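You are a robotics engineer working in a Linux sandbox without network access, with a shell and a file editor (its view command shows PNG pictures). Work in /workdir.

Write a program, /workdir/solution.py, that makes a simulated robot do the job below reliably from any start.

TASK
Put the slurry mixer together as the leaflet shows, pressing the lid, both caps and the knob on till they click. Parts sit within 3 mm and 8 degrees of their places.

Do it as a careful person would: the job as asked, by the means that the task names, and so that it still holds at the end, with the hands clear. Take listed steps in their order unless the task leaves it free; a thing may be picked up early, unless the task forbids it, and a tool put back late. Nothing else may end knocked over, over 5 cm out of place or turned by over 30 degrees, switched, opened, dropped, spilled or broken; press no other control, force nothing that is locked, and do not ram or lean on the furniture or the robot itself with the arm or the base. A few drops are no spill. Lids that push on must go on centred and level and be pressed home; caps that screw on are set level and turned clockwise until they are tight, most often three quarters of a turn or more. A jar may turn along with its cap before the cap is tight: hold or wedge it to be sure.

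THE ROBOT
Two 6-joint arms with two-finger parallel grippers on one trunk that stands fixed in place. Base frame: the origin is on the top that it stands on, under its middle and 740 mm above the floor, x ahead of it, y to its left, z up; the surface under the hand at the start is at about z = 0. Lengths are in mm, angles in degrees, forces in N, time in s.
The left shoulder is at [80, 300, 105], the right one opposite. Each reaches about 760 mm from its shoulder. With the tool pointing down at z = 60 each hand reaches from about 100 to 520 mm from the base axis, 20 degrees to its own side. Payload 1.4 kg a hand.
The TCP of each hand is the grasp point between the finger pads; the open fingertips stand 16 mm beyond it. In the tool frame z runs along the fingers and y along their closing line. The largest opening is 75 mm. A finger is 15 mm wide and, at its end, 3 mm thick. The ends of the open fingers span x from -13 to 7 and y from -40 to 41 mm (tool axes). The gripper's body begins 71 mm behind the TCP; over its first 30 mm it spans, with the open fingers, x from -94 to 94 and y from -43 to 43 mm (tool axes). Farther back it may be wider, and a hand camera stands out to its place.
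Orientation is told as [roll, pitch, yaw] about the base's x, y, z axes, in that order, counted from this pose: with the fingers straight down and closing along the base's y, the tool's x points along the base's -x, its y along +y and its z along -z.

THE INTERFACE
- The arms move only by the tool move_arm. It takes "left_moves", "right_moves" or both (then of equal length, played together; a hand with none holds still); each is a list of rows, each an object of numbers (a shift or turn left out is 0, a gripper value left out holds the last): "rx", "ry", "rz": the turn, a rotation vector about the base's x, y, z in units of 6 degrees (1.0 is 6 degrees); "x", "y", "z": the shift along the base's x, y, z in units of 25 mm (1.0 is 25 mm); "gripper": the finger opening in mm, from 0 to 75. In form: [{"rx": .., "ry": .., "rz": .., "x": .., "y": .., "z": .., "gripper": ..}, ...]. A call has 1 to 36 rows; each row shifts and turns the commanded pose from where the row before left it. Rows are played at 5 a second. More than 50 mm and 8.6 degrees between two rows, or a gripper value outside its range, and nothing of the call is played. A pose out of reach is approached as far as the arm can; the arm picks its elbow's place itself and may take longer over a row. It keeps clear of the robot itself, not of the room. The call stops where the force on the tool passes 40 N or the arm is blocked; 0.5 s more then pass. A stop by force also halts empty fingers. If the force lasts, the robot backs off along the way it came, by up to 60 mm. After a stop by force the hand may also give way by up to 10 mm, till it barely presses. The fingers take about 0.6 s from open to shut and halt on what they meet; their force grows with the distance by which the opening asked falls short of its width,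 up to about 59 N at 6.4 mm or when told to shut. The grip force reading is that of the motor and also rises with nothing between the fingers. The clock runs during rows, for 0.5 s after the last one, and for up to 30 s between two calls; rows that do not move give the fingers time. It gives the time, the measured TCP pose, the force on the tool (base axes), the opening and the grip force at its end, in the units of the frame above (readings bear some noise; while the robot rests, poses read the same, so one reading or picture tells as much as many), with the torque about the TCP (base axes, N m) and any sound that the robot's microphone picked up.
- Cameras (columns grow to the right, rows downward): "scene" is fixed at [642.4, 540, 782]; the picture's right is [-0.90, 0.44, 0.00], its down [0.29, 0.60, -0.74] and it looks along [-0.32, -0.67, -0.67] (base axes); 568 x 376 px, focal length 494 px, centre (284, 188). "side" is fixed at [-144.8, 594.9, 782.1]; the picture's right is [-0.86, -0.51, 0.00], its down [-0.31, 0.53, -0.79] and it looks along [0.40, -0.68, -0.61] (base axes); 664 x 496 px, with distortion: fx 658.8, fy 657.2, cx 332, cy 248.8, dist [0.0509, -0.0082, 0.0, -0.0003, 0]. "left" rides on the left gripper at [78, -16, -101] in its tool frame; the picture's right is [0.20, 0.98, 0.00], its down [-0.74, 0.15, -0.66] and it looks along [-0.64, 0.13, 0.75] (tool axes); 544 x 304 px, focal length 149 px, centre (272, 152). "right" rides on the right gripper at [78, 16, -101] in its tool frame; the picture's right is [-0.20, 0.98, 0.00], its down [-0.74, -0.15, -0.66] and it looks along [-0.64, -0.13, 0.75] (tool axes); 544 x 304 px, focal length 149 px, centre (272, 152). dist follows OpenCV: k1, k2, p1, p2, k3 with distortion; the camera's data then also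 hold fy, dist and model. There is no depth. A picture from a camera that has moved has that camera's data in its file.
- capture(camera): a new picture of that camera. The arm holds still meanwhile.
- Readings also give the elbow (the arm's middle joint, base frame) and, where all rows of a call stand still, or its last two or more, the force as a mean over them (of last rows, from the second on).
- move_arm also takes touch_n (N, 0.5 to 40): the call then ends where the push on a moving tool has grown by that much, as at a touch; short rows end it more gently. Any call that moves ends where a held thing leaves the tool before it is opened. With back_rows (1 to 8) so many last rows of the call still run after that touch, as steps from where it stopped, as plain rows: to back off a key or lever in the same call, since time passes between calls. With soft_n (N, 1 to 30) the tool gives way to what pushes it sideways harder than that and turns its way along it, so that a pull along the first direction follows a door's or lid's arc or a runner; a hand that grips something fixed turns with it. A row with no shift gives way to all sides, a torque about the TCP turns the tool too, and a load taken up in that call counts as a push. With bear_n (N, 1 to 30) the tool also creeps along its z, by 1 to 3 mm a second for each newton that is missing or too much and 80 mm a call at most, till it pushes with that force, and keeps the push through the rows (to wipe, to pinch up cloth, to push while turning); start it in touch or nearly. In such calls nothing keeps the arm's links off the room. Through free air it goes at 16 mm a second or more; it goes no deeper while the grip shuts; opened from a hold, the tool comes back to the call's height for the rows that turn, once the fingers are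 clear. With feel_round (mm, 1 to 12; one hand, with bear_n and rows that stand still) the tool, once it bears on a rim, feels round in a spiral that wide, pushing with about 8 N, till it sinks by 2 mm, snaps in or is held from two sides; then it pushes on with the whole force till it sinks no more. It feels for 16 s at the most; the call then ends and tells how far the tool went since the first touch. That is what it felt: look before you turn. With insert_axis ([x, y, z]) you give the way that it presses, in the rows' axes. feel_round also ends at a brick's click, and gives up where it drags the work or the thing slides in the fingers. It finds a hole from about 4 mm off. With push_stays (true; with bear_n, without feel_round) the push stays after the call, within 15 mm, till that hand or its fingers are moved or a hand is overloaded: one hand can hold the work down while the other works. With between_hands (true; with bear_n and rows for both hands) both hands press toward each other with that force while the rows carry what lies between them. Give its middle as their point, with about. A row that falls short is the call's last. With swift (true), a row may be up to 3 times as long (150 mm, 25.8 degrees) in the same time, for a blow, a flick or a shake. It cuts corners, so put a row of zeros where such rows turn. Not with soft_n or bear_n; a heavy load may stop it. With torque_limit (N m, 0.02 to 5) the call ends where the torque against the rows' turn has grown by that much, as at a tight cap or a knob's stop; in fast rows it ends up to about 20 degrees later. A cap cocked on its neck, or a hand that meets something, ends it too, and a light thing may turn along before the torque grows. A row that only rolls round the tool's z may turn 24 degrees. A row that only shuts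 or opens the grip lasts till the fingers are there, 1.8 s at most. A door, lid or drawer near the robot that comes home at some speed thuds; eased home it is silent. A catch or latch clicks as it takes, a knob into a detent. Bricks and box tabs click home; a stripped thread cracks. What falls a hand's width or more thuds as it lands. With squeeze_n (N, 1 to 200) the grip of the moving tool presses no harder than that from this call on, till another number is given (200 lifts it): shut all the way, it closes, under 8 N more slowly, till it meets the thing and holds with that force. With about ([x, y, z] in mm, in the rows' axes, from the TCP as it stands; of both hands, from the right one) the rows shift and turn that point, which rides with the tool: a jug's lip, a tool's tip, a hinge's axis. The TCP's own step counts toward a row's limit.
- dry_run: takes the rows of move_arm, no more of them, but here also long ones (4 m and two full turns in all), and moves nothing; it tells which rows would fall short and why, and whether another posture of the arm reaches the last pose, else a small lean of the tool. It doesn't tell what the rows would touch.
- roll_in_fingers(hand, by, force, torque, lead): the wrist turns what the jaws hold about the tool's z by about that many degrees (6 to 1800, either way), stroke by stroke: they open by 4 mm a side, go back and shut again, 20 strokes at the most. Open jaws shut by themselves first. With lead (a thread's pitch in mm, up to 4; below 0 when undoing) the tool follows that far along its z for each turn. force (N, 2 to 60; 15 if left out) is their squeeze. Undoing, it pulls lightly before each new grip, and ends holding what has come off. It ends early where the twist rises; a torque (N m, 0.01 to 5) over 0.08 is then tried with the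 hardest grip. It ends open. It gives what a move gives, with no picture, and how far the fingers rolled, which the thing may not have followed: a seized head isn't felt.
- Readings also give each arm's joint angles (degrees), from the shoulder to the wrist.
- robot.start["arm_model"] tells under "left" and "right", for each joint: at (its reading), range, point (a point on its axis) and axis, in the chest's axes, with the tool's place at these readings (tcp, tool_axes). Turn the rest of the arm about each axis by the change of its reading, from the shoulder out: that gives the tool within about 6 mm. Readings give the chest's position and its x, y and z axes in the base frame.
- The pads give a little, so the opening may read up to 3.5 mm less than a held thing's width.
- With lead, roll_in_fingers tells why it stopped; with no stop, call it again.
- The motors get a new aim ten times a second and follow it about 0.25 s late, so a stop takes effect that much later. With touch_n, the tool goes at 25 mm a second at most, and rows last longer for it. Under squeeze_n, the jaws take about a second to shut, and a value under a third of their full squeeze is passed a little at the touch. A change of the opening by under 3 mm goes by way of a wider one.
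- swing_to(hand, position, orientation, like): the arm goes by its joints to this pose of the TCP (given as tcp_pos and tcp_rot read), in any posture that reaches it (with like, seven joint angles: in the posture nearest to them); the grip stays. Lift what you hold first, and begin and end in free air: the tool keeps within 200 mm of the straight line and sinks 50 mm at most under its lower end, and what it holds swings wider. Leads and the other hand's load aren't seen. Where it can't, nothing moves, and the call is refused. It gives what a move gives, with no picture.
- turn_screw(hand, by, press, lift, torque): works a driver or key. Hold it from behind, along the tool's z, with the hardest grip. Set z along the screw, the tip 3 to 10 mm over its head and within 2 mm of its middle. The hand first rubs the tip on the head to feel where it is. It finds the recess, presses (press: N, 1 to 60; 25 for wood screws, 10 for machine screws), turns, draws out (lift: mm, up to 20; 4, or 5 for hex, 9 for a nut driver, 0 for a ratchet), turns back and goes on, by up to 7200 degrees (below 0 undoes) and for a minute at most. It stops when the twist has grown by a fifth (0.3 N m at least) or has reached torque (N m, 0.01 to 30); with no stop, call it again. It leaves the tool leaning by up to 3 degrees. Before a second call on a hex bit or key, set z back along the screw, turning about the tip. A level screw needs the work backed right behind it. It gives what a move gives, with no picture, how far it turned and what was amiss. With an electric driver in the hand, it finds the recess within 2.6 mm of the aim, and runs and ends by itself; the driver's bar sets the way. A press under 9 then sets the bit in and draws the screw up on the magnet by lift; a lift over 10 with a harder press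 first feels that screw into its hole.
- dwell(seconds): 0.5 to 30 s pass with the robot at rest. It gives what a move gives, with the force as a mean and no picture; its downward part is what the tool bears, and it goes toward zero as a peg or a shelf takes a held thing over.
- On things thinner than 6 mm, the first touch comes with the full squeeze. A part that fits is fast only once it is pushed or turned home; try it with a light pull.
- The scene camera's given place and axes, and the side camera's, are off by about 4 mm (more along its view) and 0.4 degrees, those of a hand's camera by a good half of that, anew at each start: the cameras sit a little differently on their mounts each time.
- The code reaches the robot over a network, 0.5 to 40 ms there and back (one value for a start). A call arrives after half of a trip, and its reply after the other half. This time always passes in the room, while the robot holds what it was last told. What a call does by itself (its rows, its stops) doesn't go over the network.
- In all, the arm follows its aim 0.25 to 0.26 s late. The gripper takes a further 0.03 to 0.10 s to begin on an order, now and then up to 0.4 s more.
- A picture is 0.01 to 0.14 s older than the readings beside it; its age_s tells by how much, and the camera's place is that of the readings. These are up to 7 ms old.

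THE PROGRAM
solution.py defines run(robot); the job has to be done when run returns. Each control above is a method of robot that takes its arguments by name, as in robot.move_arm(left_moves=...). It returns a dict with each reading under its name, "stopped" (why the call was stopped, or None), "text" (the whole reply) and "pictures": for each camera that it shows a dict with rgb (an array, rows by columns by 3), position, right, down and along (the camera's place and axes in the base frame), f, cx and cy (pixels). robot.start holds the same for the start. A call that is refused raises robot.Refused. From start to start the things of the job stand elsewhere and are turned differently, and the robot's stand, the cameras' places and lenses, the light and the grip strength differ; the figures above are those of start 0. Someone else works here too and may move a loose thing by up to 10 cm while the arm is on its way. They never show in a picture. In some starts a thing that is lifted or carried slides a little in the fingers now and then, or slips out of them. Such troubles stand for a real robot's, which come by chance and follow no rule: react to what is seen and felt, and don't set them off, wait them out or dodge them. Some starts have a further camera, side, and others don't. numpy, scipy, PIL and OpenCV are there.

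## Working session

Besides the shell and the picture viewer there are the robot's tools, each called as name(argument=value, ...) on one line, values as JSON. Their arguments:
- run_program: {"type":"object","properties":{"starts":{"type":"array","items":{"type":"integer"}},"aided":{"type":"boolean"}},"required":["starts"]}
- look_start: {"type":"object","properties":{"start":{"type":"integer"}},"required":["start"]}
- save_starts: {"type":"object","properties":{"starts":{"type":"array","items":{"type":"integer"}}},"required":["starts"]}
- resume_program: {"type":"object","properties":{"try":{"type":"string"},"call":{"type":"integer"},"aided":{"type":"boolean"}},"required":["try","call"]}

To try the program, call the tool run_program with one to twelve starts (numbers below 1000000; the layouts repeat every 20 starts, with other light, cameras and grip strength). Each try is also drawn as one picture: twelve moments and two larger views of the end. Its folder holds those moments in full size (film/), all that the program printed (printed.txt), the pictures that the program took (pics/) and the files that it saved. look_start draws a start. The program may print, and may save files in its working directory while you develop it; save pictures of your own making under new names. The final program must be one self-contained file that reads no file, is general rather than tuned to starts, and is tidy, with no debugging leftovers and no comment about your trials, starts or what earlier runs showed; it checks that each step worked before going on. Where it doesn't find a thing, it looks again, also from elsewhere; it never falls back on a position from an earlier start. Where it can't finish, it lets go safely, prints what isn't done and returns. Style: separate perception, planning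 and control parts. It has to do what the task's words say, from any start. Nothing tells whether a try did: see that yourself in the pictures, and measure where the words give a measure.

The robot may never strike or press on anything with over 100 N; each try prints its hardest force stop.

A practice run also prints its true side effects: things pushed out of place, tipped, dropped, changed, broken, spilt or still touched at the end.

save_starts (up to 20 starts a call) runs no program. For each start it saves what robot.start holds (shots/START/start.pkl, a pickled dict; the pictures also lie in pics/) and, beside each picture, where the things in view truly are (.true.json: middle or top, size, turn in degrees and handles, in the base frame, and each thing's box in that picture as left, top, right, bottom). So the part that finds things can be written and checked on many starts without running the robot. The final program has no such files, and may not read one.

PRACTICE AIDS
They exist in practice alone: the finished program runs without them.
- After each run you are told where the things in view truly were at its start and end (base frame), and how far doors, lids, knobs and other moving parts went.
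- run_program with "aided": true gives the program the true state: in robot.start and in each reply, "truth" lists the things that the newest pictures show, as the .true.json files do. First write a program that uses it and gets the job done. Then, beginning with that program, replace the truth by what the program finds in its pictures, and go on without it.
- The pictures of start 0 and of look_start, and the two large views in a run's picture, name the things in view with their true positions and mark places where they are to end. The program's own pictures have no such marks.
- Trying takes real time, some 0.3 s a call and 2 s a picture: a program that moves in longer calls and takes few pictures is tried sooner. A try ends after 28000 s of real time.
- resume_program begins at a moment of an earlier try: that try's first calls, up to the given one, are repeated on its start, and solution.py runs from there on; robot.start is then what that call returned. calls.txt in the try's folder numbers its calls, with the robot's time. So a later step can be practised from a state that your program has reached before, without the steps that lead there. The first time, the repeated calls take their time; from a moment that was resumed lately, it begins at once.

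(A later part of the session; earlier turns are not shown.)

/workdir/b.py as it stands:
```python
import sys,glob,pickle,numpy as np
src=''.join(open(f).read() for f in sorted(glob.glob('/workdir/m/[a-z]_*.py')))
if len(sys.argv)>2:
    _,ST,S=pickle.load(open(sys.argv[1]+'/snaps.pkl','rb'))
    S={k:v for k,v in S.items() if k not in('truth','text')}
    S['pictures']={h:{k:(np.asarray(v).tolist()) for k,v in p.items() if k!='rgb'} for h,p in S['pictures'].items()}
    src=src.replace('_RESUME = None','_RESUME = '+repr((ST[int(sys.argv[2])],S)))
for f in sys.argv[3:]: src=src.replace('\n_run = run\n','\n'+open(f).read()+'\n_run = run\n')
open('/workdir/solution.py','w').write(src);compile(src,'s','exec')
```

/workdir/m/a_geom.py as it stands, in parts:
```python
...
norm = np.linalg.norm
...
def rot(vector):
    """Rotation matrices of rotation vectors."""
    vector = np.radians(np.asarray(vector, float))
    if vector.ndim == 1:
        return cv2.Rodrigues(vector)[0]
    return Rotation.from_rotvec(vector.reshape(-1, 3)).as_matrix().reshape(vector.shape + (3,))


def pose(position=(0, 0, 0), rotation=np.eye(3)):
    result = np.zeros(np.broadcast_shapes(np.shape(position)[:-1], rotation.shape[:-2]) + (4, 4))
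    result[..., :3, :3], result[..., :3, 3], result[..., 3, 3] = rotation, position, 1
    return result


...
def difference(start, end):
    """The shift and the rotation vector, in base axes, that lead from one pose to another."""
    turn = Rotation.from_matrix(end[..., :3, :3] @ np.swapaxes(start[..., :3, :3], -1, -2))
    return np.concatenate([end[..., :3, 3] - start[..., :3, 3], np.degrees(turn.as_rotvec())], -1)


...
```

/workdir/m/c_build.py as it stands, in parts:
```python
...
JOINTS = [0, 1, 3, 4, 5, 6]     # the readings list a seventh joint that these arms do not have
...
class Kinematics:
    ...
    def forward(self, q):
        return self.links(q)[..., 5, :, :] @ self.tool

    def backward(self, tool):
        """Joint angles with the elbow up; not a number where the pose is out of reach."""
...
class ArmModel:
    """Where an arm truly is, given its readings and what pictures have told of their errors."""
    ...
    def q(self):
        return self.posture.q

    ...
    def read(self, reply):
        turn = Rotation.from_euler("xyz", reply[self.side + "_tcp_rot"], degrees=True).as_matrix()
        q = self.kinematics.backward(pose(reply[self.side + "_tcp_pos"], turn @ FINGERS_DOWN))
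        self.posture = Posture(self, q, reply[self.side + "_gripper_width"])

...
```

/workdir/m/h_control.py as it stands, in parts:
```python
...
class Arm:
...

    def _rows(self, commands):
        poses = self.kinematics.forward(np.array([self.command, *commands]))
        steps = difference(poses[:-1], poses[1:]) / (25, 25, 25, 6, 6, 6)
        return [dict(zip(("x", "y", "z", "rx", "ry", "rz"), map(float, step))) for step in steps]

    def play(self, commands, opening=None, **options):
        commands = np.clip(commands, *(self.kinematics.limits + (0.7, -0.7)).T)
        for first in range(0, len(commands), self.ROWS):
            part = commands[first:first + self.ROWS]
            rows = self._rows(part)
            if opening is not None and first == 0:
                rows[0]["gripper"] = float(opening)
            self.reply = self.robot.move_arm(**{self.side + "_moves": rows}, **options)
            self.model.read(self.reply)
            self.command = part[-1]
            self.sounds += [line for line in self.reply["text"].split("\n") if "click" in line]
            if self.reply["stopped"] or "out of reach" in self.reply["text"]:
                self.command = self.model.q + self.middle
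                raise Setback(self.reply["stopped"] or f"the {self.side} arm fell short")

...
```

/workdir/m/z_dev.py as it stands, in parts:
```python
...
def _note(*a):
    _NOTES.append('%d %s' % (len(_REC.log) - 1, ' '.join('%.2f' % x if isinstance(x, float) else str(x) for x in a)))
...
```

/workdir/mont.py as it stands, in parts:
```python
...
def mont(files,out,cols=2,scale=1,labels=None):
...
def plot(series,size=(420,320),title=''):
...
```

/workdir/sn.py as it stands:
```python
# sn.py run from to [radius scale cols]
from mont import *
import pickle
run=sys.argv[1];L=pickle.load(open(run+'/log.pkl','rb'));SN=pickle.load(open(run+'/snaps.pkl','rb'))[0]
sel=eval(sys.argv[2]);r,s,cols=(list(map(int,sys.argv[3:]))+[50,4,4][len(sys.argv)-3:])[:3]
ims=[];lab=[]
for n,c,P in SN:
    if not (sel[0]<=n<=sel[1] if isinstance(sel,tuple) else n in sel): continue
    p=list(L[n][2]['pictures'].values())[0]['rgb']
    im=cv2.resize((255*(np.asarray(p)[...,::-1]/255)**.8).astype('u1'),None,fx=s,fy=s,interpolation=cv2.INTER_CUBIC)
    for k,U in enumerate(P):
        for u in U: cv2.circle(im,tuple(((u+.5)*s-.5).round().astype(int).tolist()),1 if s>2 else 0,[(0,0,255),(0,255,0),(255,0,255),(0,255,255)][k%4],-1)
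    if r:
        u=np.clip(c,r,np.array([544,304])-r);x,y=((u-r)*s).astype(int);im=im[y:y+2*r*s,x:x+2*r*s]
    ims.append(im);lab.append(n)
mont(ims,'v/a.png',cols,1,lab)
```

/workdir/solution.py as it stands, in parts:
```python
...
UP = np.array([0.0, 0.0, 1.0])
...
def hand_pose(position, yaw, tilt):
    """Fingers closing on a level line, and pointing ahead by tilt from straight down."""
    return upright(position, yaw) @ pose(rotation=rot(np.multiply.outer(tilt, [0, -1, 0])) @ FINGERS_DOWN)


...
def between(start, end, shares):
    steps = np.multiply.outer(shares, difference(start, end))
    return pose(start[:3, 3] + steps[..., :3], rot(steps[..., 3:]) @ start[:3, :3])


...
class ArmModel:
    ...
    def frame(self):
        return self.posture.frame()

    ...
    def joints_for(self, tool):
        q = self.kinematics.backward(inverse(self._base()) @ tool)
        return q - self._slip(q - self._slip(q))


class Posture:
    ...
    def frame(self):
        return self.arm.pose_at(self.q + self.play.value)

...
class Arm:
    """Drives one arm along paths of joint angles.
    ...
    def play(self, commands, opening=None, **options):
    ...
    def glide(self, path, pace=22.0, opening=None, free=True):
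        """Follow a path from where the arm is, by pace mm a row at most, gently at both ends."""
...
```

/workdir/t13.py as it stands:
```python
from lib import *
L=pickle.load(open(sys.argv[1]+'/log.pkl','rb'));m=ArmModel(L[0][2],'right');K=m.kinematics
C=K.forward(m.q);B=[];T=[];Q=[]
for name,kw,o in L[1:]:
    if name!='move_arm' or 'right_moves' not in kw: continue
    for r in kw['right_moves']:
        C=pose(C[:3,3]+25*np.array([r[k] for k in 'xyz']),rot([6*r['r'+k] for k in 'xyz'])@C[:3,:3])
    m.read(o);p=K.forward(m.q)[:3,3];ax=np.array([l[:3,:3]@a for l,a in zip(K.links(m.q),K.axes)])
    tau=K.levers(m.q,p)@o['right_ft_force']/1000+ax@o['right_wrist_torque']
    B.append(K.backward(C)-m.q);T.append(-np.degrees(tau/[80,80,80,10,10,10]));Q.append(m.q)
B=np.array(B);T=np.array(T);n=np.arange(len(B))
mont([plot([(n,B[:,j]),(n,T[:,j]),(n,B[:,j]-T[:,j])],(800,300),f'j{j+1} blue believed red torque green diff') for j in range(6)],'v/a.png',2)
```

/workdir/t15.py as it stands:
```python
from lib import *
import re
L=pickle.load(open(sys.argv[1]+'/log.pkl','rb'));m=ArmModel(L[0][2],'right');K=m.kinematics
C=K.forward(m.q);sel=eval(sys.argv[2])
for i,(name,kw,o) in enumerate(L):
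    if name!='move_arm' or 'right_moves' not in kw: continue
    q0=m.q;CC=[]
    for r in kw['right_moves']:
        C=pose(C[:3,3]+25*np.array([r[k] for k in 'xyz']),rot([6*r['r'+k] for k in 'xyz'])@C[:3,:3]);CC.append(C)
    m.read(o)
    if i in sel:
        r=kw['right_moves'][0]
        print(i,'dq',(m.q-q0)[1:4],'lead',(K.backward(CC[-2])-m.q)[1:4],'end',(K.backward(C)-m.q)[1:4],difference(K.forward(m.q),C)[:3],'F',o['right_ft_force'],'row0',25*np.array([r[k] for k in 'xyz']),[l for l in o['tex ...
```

```bash
cd /workdir && python3 sn.py runs/011_start0 [22,23,27,28,39,40] 70 4 3
```

```text
(no output)
```

View /workdir/v/a.png

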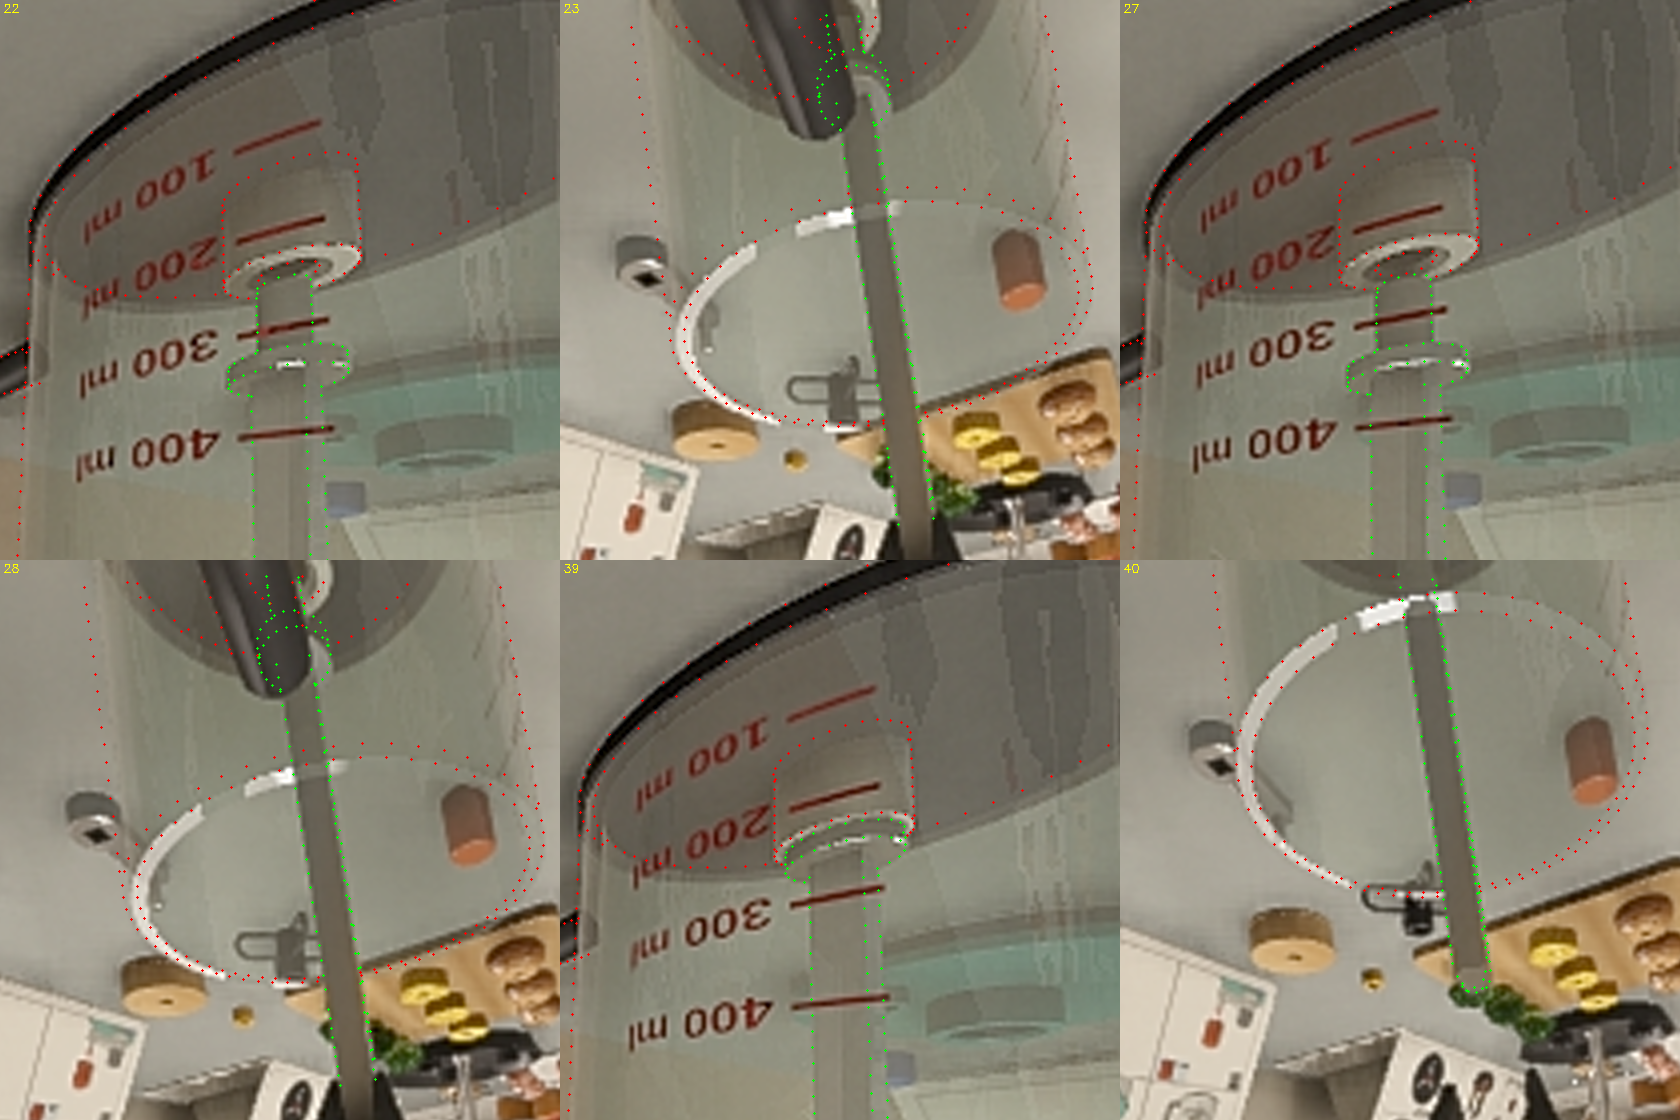

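```bash
cd /workdir && python3 - <<'E'
p='/workdir/m/h_control.py';s=open(p).read()
s=s.replace('''        commands = np.clip(commands, *(self.kinematics.limits + (0.7, -0.7)).T)
''','''        commands = self._in_short_steps(np.clip(commands, *(self.kinematics.limits + (0.7, -0.7)).T))
''')
s=s.replace('''    def _rows(self, commands):
        poses = self.kinematics.forward(np.array([self.command, *commands]))
        steps = difference(poses[:-1], poses[1:]) / (25, 25, 25, 6, 6, 6)
        return [dict(zip(("x", "y", "z", "rx", "ry", "rz"), map(float, step))) for step in steps]
''','''    def _steps(self, commands):
        poses = self.kinematics.forward(np.array([self.command, *commands]))
        return difference(poses[:-1], poses[1:]) / (25, 25, 25, 6, 6, 6)

    def _rows(self, commands):
        return [dict(zip(("x", "y", "z", "rx", "ry", "rz"), step)) for step in self._steps(commands).tolist()]

    def _in_short_steps(self, commands):
        counts = (norm(self._steps(commands).reshape(-1, 2, 3), axis=2) // (1.8, 1.35)).max(1) + 1
        return np.concatenate([np.linspace(a, b, int(count) + 1)[1:]
                               for a, b, count in zip([self.command, *commands], commands, counts)])
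''')
open(p,'w').write(s)
E
python3 b.py; cat > n.sh <<'E'
R=$(ls -d runs/* | tail -1); echo $R; grep -v "${1:-watch}" $R/notes.txt | sed 's/  */ /g' | tail -n +${2:-12}
E
```

```text
(no output)
```

run_program(starts=[0], aided=true)

```text
start 0: the program crashed; ended at 671 s after 253 calls; force stops 0; side effects: mx lid is still touched; picture: runs/012_start0/film.png
truly, at the start (base frame, mm): mixer jug middle [241.0, -196.0, 55.0], turned -107.0 degrees; square shaft middle [465.0, 19.0, 81.0], turned -84.0 degrees; wire beater middle [136.0, -25.0, 15.0], turned -157.0 degrees; beater spacer middle [467.0, 116.0, 6.0], turned 41.0 degrees; wire beater middle [367.0, 26.0, 15.0], turned -46.0 degrees; shaft bush middle [455.0, -137.0, 12.0], turned 134.0 degrees; mixer crank middle [376.0, -103.0, 12.0], turned 79.0 degrees; mixer lid middle [398.0, -235.0, 13.0], turned -73.0 degrees; shaft cap middle [497.0, -213.0, 8.0], turned -129.0 degrees; crank knob middle [235.0, -33.0, 14.0], turned -84.0 degrees; spout cap middle [491.0, -321.0, 8.0], turned 17.0 degrees; broccoli crown middle [386.0, 279.0, 29.0], turned -146.0 degrees; broccoli crown middle [386.0, 207.0, 29.0], turned -99.0 degrees; pineapple chunk middle [312.0, 279.0, 18.0], turned -177.0 degrees; pineapple chunk middle [313.0, 206.0, 18.0], turned -130.0 degrees; vegetable board middle [314.0, 207.0, 5.0], turned -90.0 degrees
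truly, at the end (base frame, mm): mixer jug middle [241.0, -196.0, 55.0], turned -107.0 degrees; square shaft middle [247.0, -177.0, 83.0], turned -15.0 degrees; wire beater middle [247.0, -177.0, 85.0], turned 163.0 degrees; beater spacer middle [247.0, -176.0, 65.0], turned -15.0 degrees; wire beater middle [247.0, -176.0, 43.0], turned -15.0 degrees; shaft bush middle [455.0, -137.0, 12.0], turned 134.0 degrees; mixer crank middle [376.0, -103.0, 12.0], turned 79.0 degrees; mixer lid middle [247.0, -177.0, 115.0], turned -106.0 degrees; shaft cap middle [497.0, -213.0, 8.0], turned -129.0 degrees; crank knob middle [235.0, -33.0, 14.0], turned -84.0 degrees; spout cap middle [491.0, -321.0, 8.0], turned 17.0 degrees; shaft stand middle [463.0, 17.0, 11.0], turned -84.0 degrees; pineapple chunk middle [314.0, 133.0, 18.0], turned -83.0 degrees; broccoli crown middle [386.0, 135.0, 29.0], turned -52.0 degrees; mushroom cap middle [242.0, 135.0, 21.0], turned -145.0 degrees; pineapple chunk middle [313.0, 206.0, 18.0], turned -130.0 degrees
Traceback (most recent call last):
  File "solution.py", line 1515, in run
    try: _run(_REC)
         ~~~~^^^^^^
  File "solution.py", line 1457, in run
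    job.carry_out(step)
    ~~~~~~~~~~~~~^^^^^^
  File "solution.py", line 1447, in carry_out
    self.place(part, step, self.fetch(part, step))
    ~~~~~~~~~~^^^^^^^^^^^^^^^^^^^^^^^^^^^^^^^^^^^^
  File "solution.py", line 1427, in place
    self.press(part, step.gates[-1])
    ~~~~~~~~~~^^^^^^^^^^^^^^^^^^^^^^
  File "solution.py", line 1415, in press
    raise Setback(f"the {part.kind.name} did not click")
<run_path>.Setback: the lid did not click
```

```bash
cd /workdir && sh n.sh
```

```text
runs/012_start0
44 SAVE 0 cpu 61
44 grasp shaft 19.94 17.53 tilt 45 [ 46. 27. 75. 39. 118. 30.] [ 13. -32. 127. 58. 53. -52.]
47 confirm shaft 0.64 [-0.11 -0.7 0. 0.07 -0.5 -9.05]
48 down [ 1.52 1.08 0.05 0.28 0.05 -0.13]
49 confirm shaft 0.68 [ 0.56 -0.53 0. 0.17 0.98 7. ]
50 down [ 0.35 0.37 -6.9 -0.6 0.75 -0.03]
51 grip 7.50 44.10
62 lined [-0.32 -0.05 10.12] miss [-1.47 -0.49 0.56 0.28 -0.36 0.21]
67 lined [0.31 0.86 2.78] miss [ 0.24 -0.43 -0.14 0.12 -0.12 -0.01]
72 lined [0.67 1.54 1.81] miss [ 1.95 -1.34 -0.7 0.05 0.15 -0.35]
77 lined [-0.37 1.3 3.54] miss [ 0.09 0.29 0.14 0.13 -0.32 0.09]
78 in [ 0.1 -0.38 -15.17] miss [-1.57 -0.67 7.79 0.32 -0.52 -0.35] [-4.0, -1.1, 3.7]
80 seen [ -0.2 -0.01 -14.83] [([246.0, -177.0, 82.0], -15.0, 1, [6.0, 159.0])]
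84 placed shaft 0.62 [([247.0, -177.0, 83.0], -15.0, 0, [6.0, 159.0])] [([241.0, -196.0, 55.0], -107.0, 0, [0.0, 110.0])]
87 SAVE 1 cpu 63
87 grasp beater 23.31 23.03 tilt 25 [ 51. 30. 87. 43. 108. 41.] [ 34. -26. 126. 54. 90. -2.]
90 confirm beater 0.68 [-0.91 -1.01 -0. -0. 0. 0.04]
91 down [ 1.03 -0.07 1.03 -0.04 -0.51 0.03]
92 confirm beater 0.68 [-0.22 -0.24 0. -0. 0. -0.12]
93 down [ 0.81 0.93 3.26 -0.15 -0.42 0.2 ]
94 grip 16.80 34.90
104 lined [-0.88 -2.05 11.66] miss [ 1.3 -1.69 3.21 0.18 -1.04 -0.1 ]
109 lined [-0.65 -0.33 2.13] miss [ 0.18 -0.74 -0.89 -0.2 -0.3 0.11]
113 lined [-0.64 -0.35 3.38] miss [-0.48 -0.5 0.45 -0.04 -0.07 -0.18]
118 lined [0.25 0.56 3.76] miss [-0.23 0.22 0.82 0.06 -0.12 -0.06]
119 in [ -0.06 0.24 -20.02] miss [-0.58 -0.3 0.91 0.42 -0.51 0.21] [1.5, -1.6, -0.5]
121 seen [ 0.15 -0.33 -19.68] [([136.0, -25.0, 15.0], -157.0, 0, [0.0, 30.0]), ([247.0, -178.0, 154.0], -15.0, 1, [139.0, 170.0])]
126 placed beater 0.23 [([136.0, -25.0, 15.0], -157.0, 0, [0.0, 30.0]), ([247.0, -176.0, 43.0], -15.0, 0, [28.0, 59.0])] [([241.0, -196.0, 55.0], -107.0, 0, [0.0, 110.0])]
128 SAVE 2 cpu 65
128 grasp spacer 24.15 20.66 tilt 30 [46. 56. 47. 45. 87. -6.] [ 44. -26. 127. 56. 111. 39.]
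131 confirm spacer 0.77 [ 0.49 -1.03 0. 0. -0. 0.52]
132 down [ -3.3 -2.45 -13.21 -0.96 1.12 -0.08]
133 confirm spacer 0.47 [ 0.18 -0.05 -0. 0. 0. 0.15]
134 down [-1.39 -0.67 -0.45 -0.28 0.19 0.27]
135 grip 16.50 35.00
145 lined [-0.08 -0.42 9.53] miss [-0.34 -0.63 1.6 -0.1 -0.41 -0.21]
150 lined [-0.11 -0.12 3.03] miss [ 0.05 0.15 -0.02 -0.06 -0.18 -0.07]
151 in [ -0.47 -1.64 -18.69] miss [-1.55 0.68 2.26 0.52 -0.28 0.31] [-0.4, -1.5, -0.4]
153 seen [ -0.2 -0.31 -18.33] [([246.0, -177.0, 147.0], -11.0, 1, [141.0, 153.0])]
158 placed spacer 0.72 [([247.0, -176.0, 65.0], -15.0, 0, [59.0, 71.0])] [([241.0, -196.0, 55.0], -107.0, 0, [0.0, 110.0])]
160 SAVE 3 cpu 67
160 grasp beater 25.16 23.09 tilt 25 [ 76. -8. 133. 29. 91. 0.] [ 34. -26. 126. 54. 89. -4.]
163 confirm beater 0.67 [ 0.04 -0.6 0. 0. -0. -0.16]
164 down [-0.81 0.65 0.8 -0.16 0.22 0.16]
165 confirm beater 0.60 [-0.45 -0.21 -0. 0. -0. -0.02]
166 down [-0.69 0.29 -0.14 -0.17 0.21 0.08]
167 grip 16.80 35.30
177 lined [ 1.19 -0.48 10.51] miss [-1.51 -0.75 2.33 0.57 -0.37 -0.19]
181 lined [0.2 0.07 3.41] miss [ 0.36 -0.59 0.33 0.28 -0.11 0.14]
182 in [ -0.09 -0.85 -21.3 ] miss [-0.79 0.11 -0.32 0.29 0. 0.2 ] [-0.2, -0.2, -1.3]
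184 seen [ 0.23 -0.54 -20.97] [([247.0, -177.0, 153.0], 166.0, 1, [137.0, 169.0]), ([247.0, -176.0, 43.0], -15.0, 0, [28.0, 59.0])]
189 placed beater 0.49 [([247.0, -177.0, 85.0], 163.0, 0, [70.0, 101.0]), ([247.0, -176.0, 43.0], -15.0, 0, [28.0, 59.0])] [([241.0, -196.0, 55.0], -107.0, 0, [0.0, 110.0])]
191 SAVE 4 cpu 69
191 grasp lid 22.71 25.16 tilt 25 [ 6. 12. 113. 43. 69. -62.] [ 34. -25. 120. 59. 90. -1.]
194 confirm lid 0.69 [-1.15 -0.47 0. -0. 0. -0.43]
195 down [-0.28 0.76 0.42 0.17 -0.13 0.29]
196 confirm lid 0.64 [ 0.3 -0.2 0. -0. 0. -0.6]
197 down [ 0.91 1.29 0.75 0.15 -0.11 0.2 ]
198 grip 27.60 35.30
208 lined [ 2.01 -1.34 9.21] miss [-2.04 -0.43 1.24 0.02 -0.2 0.03]
213 lined [ 2.19 -0.85 3.95] miss [-0.47 -1.22 0.5 -0.13 -0.1 -0.13]
218 lined [ 1.32 -0.16 4.15] miss [-0.4 -0.75 1.23 0.07 -0.3 0.19]
223 lined [1.02 0.03 3.14] miss [-0.08 -0.1 0.04 -0.05 -0.14 0.09]
224 in [ 0.64 0.05 -19.54] miss [ 0.3 -0.23 1.44 0.16 -0.03 0.13] [-0.2, -0.5, -0.9]
226 seen [ 1.29 -0.08 -19.66] [([247.0, -178.0, 152.0], -106.0, 0, [138.0, 165.0])]
229 lined [ 0.78 -0.27 8.86] miss [-0.42 -0.45 0.99 0.07 0.01 0.09]
234 lined [0.97 0.3 3.85] miss [ 0.16 -0.48 0.68 0.02 -0.16 -0.03]
239 lined [ 1.93 -1.01 2.65] miss [-0.88 -0.36 -0.23 -0.31 0.07 0.1 ]
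244 lined [ 0.24 -1.34 2.22] miss [-0.82 0.59 -0.51 -0.17 0.03 0.17]
245 in [-0.24 0.2 -6.73] miss [ 0.41 0.28 4.23 0.63 -0.3 -0.08] [0.6, 0.3, 2.3]
247 seen [-0.14 0.3 -6.15] [([247.0, -177.0, 116.0], -106.0, 0, [103.0, 130.0])]
248 press 8 [-0.02 -0.66 -6.92] [-0.5, 0.0, 5.6] []
249 press 14 [ 0.99 -1.21 -7.2 ] [0.9, 2.5, 11.9] []
250 TEXT heard: snap
250 press 20 [ 1.81 -3.26 -10.93] [1.4, 0.9, 15.2] []
251 press 26 [ 3.4 -4.57 -13.58] [2.7, 1.8, 19.9] []
252 press 32 [ 3.44 -5.32 -14.17] [0.7, -0.1, 23.5] []
253 END cpu 74
```

```bash
cd /workdir && python3 t15.py runs/012_start0 "[*range(42,55),*range(120,140)]"; sed -n '45,53p;128,136p' runs/012_start0/calls.txt
```

```text
42 dq [-15.14  17.35  -0.71] lead [-1.39  1.11 -0.73] end [-0.17  0.11  0.45] [-3.25  0.64  0.27] F [0.5, 0.4, -0.4] row0 [ 8.19 -7.37  1.05] []
44 dq [-15.13   6.93 -13.41] lead [-1.12  0.99 -0.97] end [ 0.08 -0.02  0.21] [-0.54  0.09 -0.57] F [-0.8, 0.6, -0.6] row0 [ 5.82 -7.05  2.06] []
46 dq [ 49.19 -34.67 -18.02] lead [ 1.27 -1.25 -1.1 ] end [ 0.09 -0.21  0.04] [0.2  0.37 0.8 ] F [-1.9, -1.5, -1.1] row0 [15.21  3.56  4.59] []
48 dq [ 2.1   4.46 -2.35] lead [ 0.98  1.06 -1.01] end [-0.19  0.11  0.2 ] [-1.4  -0.37  0.81] F [1.4, 0.0, 0.0] row0 [  1.02   4.18 -13.79] []
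50 dq [-2.16  8.07 -8.16] lead [-2.05  1.16 -1.35] end [-0.94  0.08 -0.09] [-0.73 -0.09  7.89] F [2.4, 2.6, 0.5] row0 [ 2.24 -0.94  3.24] []
51 dq [ 0.   -0.01  0.02] lead [-0.94  0.09 -0.11] end [-0.94  0.09 -0.11] [-0.53 -0.29  7.89] F [1.1, 3.0, -0.3] row0 [0. 0. 0.] []
52 dq [  1.53 -14.06  13.09] lead [ 1.26 -1.55  0.77] end [ 0.03 -0.45 -0.52] [1.32 3.14 3.67] F [0.1, -1.4, -0.9] row0 [ 0.34 -0.29 -8.35] []
54 dq [-51.    32.33  28.98] lead [-0.24  1.45 -0.03] end [-1.53  0.29 -0.03] [-6.09  2.31  5.17] F [0.5, 1.1, -1.3] row0 [ -8.19 -15.86   4.03] []
122 dq [ -2.48  15.77 -13.35] lead [-1.09  0.81 -0.43] end [-0.22 -0.31  0.68] [-1.82 -0.31  1.68] F [0.3, 0.1, -0.4] row0 [-0.54 -1.34 -0.83] []
123 dq [ 0.01 -0.01 -0.01] lead [-0.24 -0.3   0.69] end [-0.24 -0.3   0.69] [-2.02 -0.11  1.68] F [0.1, -0.5, -0.2] row0 [0. 0. 0.] []
124 dq [  4.71 -23.34  18.94] lead [ 0.28 -1.8   1.93] end [-0.84 -0.69  0.81] [-3.45 -0.65  5.63] F [0.4, 0.0, -1.4] row0 [-0.17 -0.25  3.81] []
130 dq [ 81.31 -73.09 -13.29] lead [-0.82  1.32 -1.9 ] end [-1.83  2.32 -0.6 ] [-3.09 -1.98  5.23] F [0.0, 1.5, -0.3] row0 [ 9.98 14.46  4.33] []
132 dq [-1.6  13.33 -9.81] lead [-3.19  1.63 -1.11] end [-2.09  0.38 -0.13] [ 0.47  1.83 18.29] F [-2.1, -2.1, -1.7] row0 [ 3.   -0.86  3.3 ] []
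134 dq [-0.7   2.17 -2.57] lead [-2.87  2.42 -1.68] end [-1.69  1.34 -0.78] [-0.79  0.84  9.72] F [2.8, 2.6, 0.9] row0 [-1.94 -0.34 -2.65] []
135 dq [-0.02  0.02 -0.01] lead [-1.67  1.32 -0.77] end [-1.67  1.32 -0.77] [-0.89  0.94  9.62] F [3.7, 3.3, -0.1] row0 [0. 0. 0.] []
136 dq [  2.45 -17.67  14.42] lead [-0.29  1.44 -0.23] end [-1.38  2.35 -1.09] [-1.38 -1.12  1.51] F [-1.5, -1.7, 0.1] row0 [-0.78 -1.42 -2.05] []
138 dq [-81.76  74.74  14.11] lead [-1.17  0.49  1.89] end [ 0.16 -0.63  0.88] [-1.75 -0.12  1.78] F [-0.2, -1.0, -1.8] row0 [ -1.38 -13.25  14.98] []
45 136.8 s dry_run
46 142.5 s move_arm
47 142.6 s capture
48 146.3 s move_arm
49 146.4 s capture
50 150.6 s move_arm
51 152.5 s move_arm
52 156.0 s move_arm
53 156.0 s dry_run
128 363.5 s move_arm
129 363.7 s dry_run
130 369.9 s move_arm
131 369.9 s capture
132 373.2 s move_arm
133 373.3 s capture
134 375.8 s move_arm
135 378.0 s move_arm
136 381.5 s move_arm
```

```bash
cd /workdir && cat > t17.py <<'E'
from lib import *
D=[]
for run in sys.argv[1:]:
  L=pickle.load(open(run+'/log.pkl','rb'));m=ArmModel(L[0][2],'right');K=m.kinematics
  C=K.forward(m.q)
  for i,(name,kw,o) in enumerate(L):
    if name!='move_arm' or 'right_moves' not in kw: continue
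    q0=m.q;CC=[]
    for r in kw['right_moves']:
        C=pose(C[:3,3]+25*np.array([r[k] for k in 'xyz']),rot([6*r['r'+k] for k in 'xyz'])@C[:3,:3]);CC.append(C)
    m.read(o);Q=K.backward(np.array(CC))
    if len(Q)>8 and abs(Q[-2]-Q[-4]).max()<1e-6 and abs(Q[-1]-Q[-2]).max()>.3:
        s=np.sign(Q[-2]-Q[-1]);ok=((m.q-q0)*s>1.5)
        p=np.radians(np.cumsum((m.q-K.SQUARE)[1:4]));hand=-.4*np.sin(p[2]);fore=hand+np.cos(p[1]-.24)
        D.append((i,s*ok,Q[-2]-m.q,[m.q[0],fore+1.6*np.sin(p[0]),fore,hand,m.q[4],m.q[5]],m.q-np.array(o['right_joint angles'])[JOINTS]))
I,S,E,G,R=[np.array(x) for x in zip(*D)]
print(abs(R).max(0))
mont([plot([(X[S[:,j]==s],E[S[:,j]==s,j],0) for s in(1,-1)],(530,250),f'j{j+1}') for f in (0,1) for j in range(6) for X in [G[:,j] if f==0 else I]],'v/a.png',3)
E
python3 t17.py runs/012_start0
```

```text
[0.11 0.14 0.19 0.11 0.16 0.14]
```

View /workdir/v/a.png

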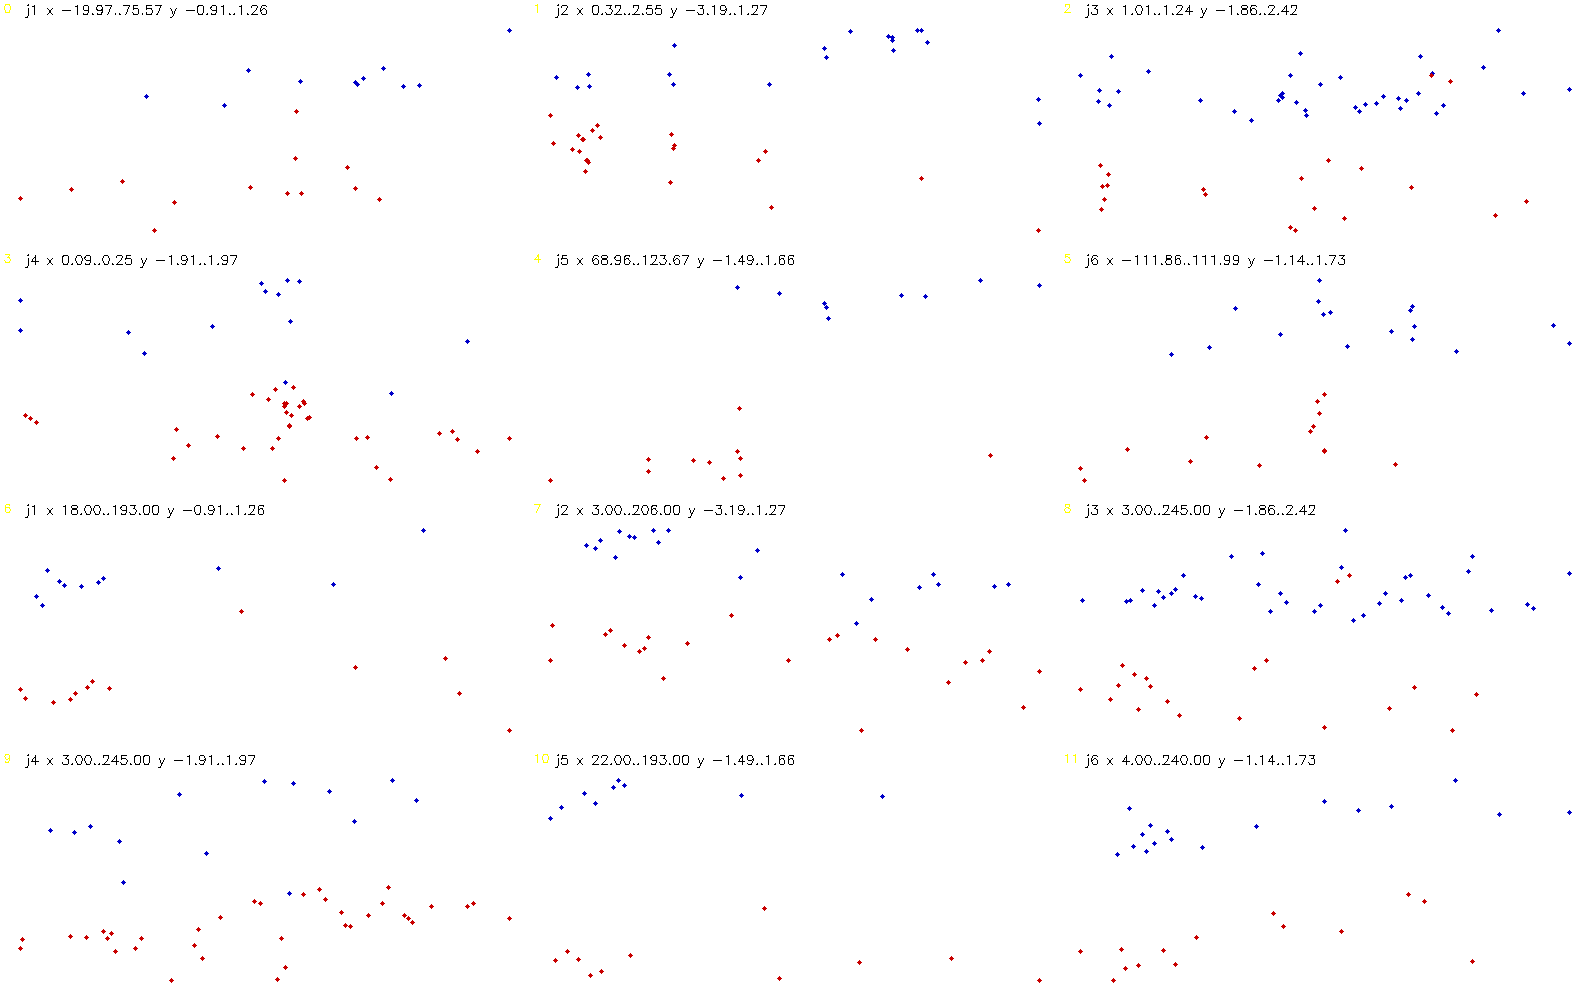

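```bash
cd /workdir && python3 - <<'E'
import pickle,glob
n=0
for f in sorted(glob.glob('runs/*/log.pkl')):
    for name,kw,o in pickle.load(open(f,'rb')):
        t=o.get('text','')
        if name=='dry_run' and 'every row' not in t and n<3: print(f,t[:600],[k for k in o]);n+=1
E
cat > src/q3.py <<'E'
def run(robot):
    a=Arm(robot,ArmModel(robot.start,'right'));m=a.model
    T=m.frame();up=hand_pose(T[:3,3]*(1,1,0)+235*UP,0,34)
    a.glide(m.joints_for(between(T,up,np.linspace(0,1,8))))
    c0=a.command.copy()
    def where():
        out=[]
        for s in (1,-1):
            sw=s*np.linspace(0.9, 0.2, 32) * (-1) ** (np.arange(32) // 2)
            a.play(c0+np.outer([*sw,0,0,0],a.SHAKE));out.append(difference(a.kinematics.forward(c0),a.kinematics.forward(m.q)))
        return np.mean(out,0)
    _note('base',where());_note('base',where());_note('base',where())
    for name,rows in [('x',[{'x':.4},{'x':-.4}]),('x0',[{'x':.4},{'x':-.4},{'x':0}]),('xs',[{'x':.04},{'x':-.04}]),('ry',[{'ry':.4},{'ry':-.4}]),('ry0',[{'ry':.4},{'ry':-.4},{'x':0}]),
        ('tiny',[{'y':.001}]*10+[{'y':-.01}]),('loop',[{'rx':.5},{'ry':.5},{'rx':-.5},{'ry':-.5}]),('rxy',[{'rx':.5,'ry':.5},{'rx':-.5,'ry':-.5}])]:
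        for k in range(20): robot.move_arm(right_moves=rows)
        _note(name,where())
E
cat m/[a-y]_*.py src/q3.py m/z_dev.py > solution.py
```

```text
Traceback (most recent call last):
  File "<stdin>", line 4, in <module>
ValueError: too many values to unpack (expected 3)
```

run_program(starts=[0], aided=true)

```text
start 0: the program ran to its end; ended at 368 s after 183 calls; force stops 0; side effects: none; picture: runs/013_start0/film.png
truly, at the start (base frame, mm): mixer jug middle [241.0, -196.0, 55.0], turned -107.0 degrees; square shaft middle [465.0, 19.0, 81.0], turned -84.0 degrees; wire beater middle [136.0, -25.0, 15.0], turned -157.0 degrees; beater spacer middle [467.0, 116.0, 6.0], turned 41.0 degrees; wire beater middle [367.0, 26.0, 15.0], turned -46.0 degrees; shaft bush middle [455.0, -137.0, 12.0], turned 134.0 degrees; mixer crank middle [376.0, -103.0, 12.0], turned 79.0 degrees; mixer lid middle [398.0, -235.0, 13.0], turned -73.0 degrees; shaft cap middle [497.0, -213.0, 8.0], turned -129.0 degrees; crank knob middle [235.0, -33.0, 14.0], turned -84.0 degrees; spout cap middle [491.0, -321.0, 8.0], turned 17.0 degrees; broccoli crown middle [386.0, 279.0, 29.0], turned -146.0 degrees; broccoli crown middle [386.0, 207.0, 29.0], turned -99.0 degrees; pineapple chunk middle [312.0, 279.0, 18.0], turned -177.0 degrees; pineapple chunk middle [313.0, 206.0, 18.0], turned -130.0 degrees; vegetable board middle [314.0, 207.0, 5.0], turned -90.0 degrees
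truly, at the end (base frame, mm): mixer jug middle [241.0, -196.0, 55.0], turned -107.0 degrees; square shaft middle [465.0, 19.0, 81.0], turned -84.0 degrees; wire beater middle [136.0, -25.0, 15.0], turned -157.0 degrees; beater spacer middle [467.0, 116.0, 6.0], turned 41.0 degrees; wire beater middle [367.0, 26.0, 15.0], turned -46.0 degrees; shaft bush middle [455.0, -137.0, 12.0], turned 134.0 degrees; mixer crank middle [376.0, -103.0, 12.0], turned 79.0 degrees; mixer lid middle [398.0, -235.0, 13.0], turned -73.0 degrees; shaft cap middle [497.0, -213.0, 8.0], turned -129.0 degrees; crank knob middle [235.0, -33.0, 14.0], turned -84.0 degrees; spout cap middle [491.0, -321.0, 8.0], turned 17.0 degrees; broccoli crown middle [386.0, 279.0, 29.0], turned -146.0 degrees; broccoli crown middle [386.0, 207.0, 29.0], turned -99.0 degrees; pineapple chunk middle [312.0, 279.0, 18.0], turned -177.0 degrees; pineapple chunk middle [313.0, 206.0, 18.0], turned -130.0 degrees; vegetable board middle [314.0, 207.0, 5.0], turned -90.0 degrees
```

```bash
cd /workdir && sh n.sh watch 1
```

```text
runs/013_start0
3 base [-0.09 -0.51 -2.02 -0.07 0.43 0.01]
5 base [-0.39 -0.11 -2.57 -0.16 0.53 0. ]
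7 base [-0.09 -0.16 -2.27 -0.24 0.48 -0.06]
29 x [ 0.16 -0.21 -2.57 -0.28 0.58 0.02]
51 x0 [-0.19 -0.76 -3.02 -0.28 0.73 0.02]
73 xs [-0.29 -0.31 -2.47 -0.37 0.63 0.06]
95 ry [-0.29 -0.96 -2.57 -0.45 0.68 0.01]
117 ry0 [-0.69 -0.31 -2.82 -0.49 0.73 0.03]
139 tiny [-0.64 -4.36 -3.32 -0.45 0.78 0.11]
161 loop [-0.34 -4.66 -2.62 -0.51 0.74 -3.1 ]
183 rxy [-0.74 -4.61 -2.97 -0.59 0.89 -3.16]
183 END cpu 1
```

```bash
cd /workdir && cat > t14.py <<'E'
from lib import *
ims=[]
for dt,dr in ((9,9),(1,9),(1,1),(1,2)):
 for run in sys.argv[1:]:
  L=pickle.load(open(run+'/log.pkl','rb'))
  m=ArmModel(L[0][2],'right');K=m.kinematics
  C=K.forward(m.q);B=[]
  for name,kw,o in L[1:]:
    if name!='move_arm' or 'right_moves' not in kw: continue
    for r in kw['right_moves']:
        C=pose(C[:3,3]+np.array([round(25*r.get(k,0),dt) for k in 'xyz']),rot([round(6*r.get('r'+k,0),dr) for k in 'xyz'])@C[:3,:3])
    m.read(o)
    if len(kw['right_moves']) in (34,35): B.append(difference(K.forward(m.q),C))
  B=np.array(B);n=np.arange(len(B))
  print(run,dt,dr,B.std(0),B[-4:].mean(0)-B[:4].mean(0))
E
python3 t14.py runs/013_start0 runs/012_start0 runs/009_start8
```

```text
runs/013_start0 9 9 [0.34 1.86 0.44 0.17 0.17 0.06] [ 0.3   4.32  0.5   0.5  -0.43 -0.01]
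runs/012_start0 9 9 [1.11 0.75 1.28 0.11 0.18 0.21] [-2.29 -1.49  1.16  0.19  0.39 -0.39]
runs/009_start8 9 9 [1.01 0.73 2.42 0.09 0.21 0.11] [-0.35  0.23  5.11 -0.14  0.26 -0.15]
runs/013_start0 1 9 [0.32 0.3  0.44 0.17 0.17 0.06] [-0.6   0.33 -0.4   0.5  -0.43 -0.01]
runs/012_start0 1 9 [0.67 0.4  0.62 0.11 0.18 0.21] [ 0.05 -0.23 -0.18  0.19  0.39 -0.39]
runs/009_start8 1 9 [0.98 0.69 0.81 0.09 0.21 0.11] [-1.6  -0.33 -1.07 -0.14  0.26 -0.15]
runs/013_start0 1 1 [0.32 0.3  0.44 0.17 0.17 0.31] [-0.6   0.33 -0.4  -0.39 -0.38  0.91]
runs/012_start0 1 1 [0.67 0.4  0.62 0.99 1.16 1.02] [ 0.05 -0.23 -0.18  2.48 -2.41  2.62]
runs/009_start8 1 1 [0.98 0.69 0.81 0.24 0.28 0.32] [-1.6  -0.33 -1.07  0.39  0.64 -0.62]
runs/013_start0 1 2 [0.32 0.3  0.44 0.05 0.09 0.06] [-0.6   0.33 -0.4   0.07  0.04  0.09]
runs/012_start0 1 2 [0.67 0.4  0.62 0.1  0.18 0.13] [ 0.05 -0.23 -0.18  0.01  0.31 -0.08]
runs/009_start8 1 2 [0.98 0.69 0.81 0.07 0.21 0.1 ] [-1.6  -0.33 -1.07  0.02  0.26 -0.01]
```

```bash
cd /workdir && sed -i "s/25\*np.array(\[r\[k\] for k in 'xyz'\]),rot(\[6\*r\['r'+k\] for k in 'xyz'\])/np.array([round(25*r[k],1) for k in 'xyz']),rot([round(6*r['r'+k],2) for k in 'xyz'])/" t17.py t15.py t13.py && python3 t17.py runs/012_start0 && cp v/a.png v/b.png &&  python3 t17.py runs/008_start8 runs/009_start8 && cp v/a.png v/c.png && python3 t17.py runs/008_start5 && python3 -c "
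from mont import *
mont([cv2.imread(f)[:500] for f in ('v/b.png','v/c.png','v/a.png')],'v/a.png',1)"
```

```text
[0.11 0.14 0.19 0.11 0.16 0.14]
[0.11 0.13 0.13 0.13 0.13 0.14]
[0.09 0.11 0.17 0.14 0.08 0.12]
```

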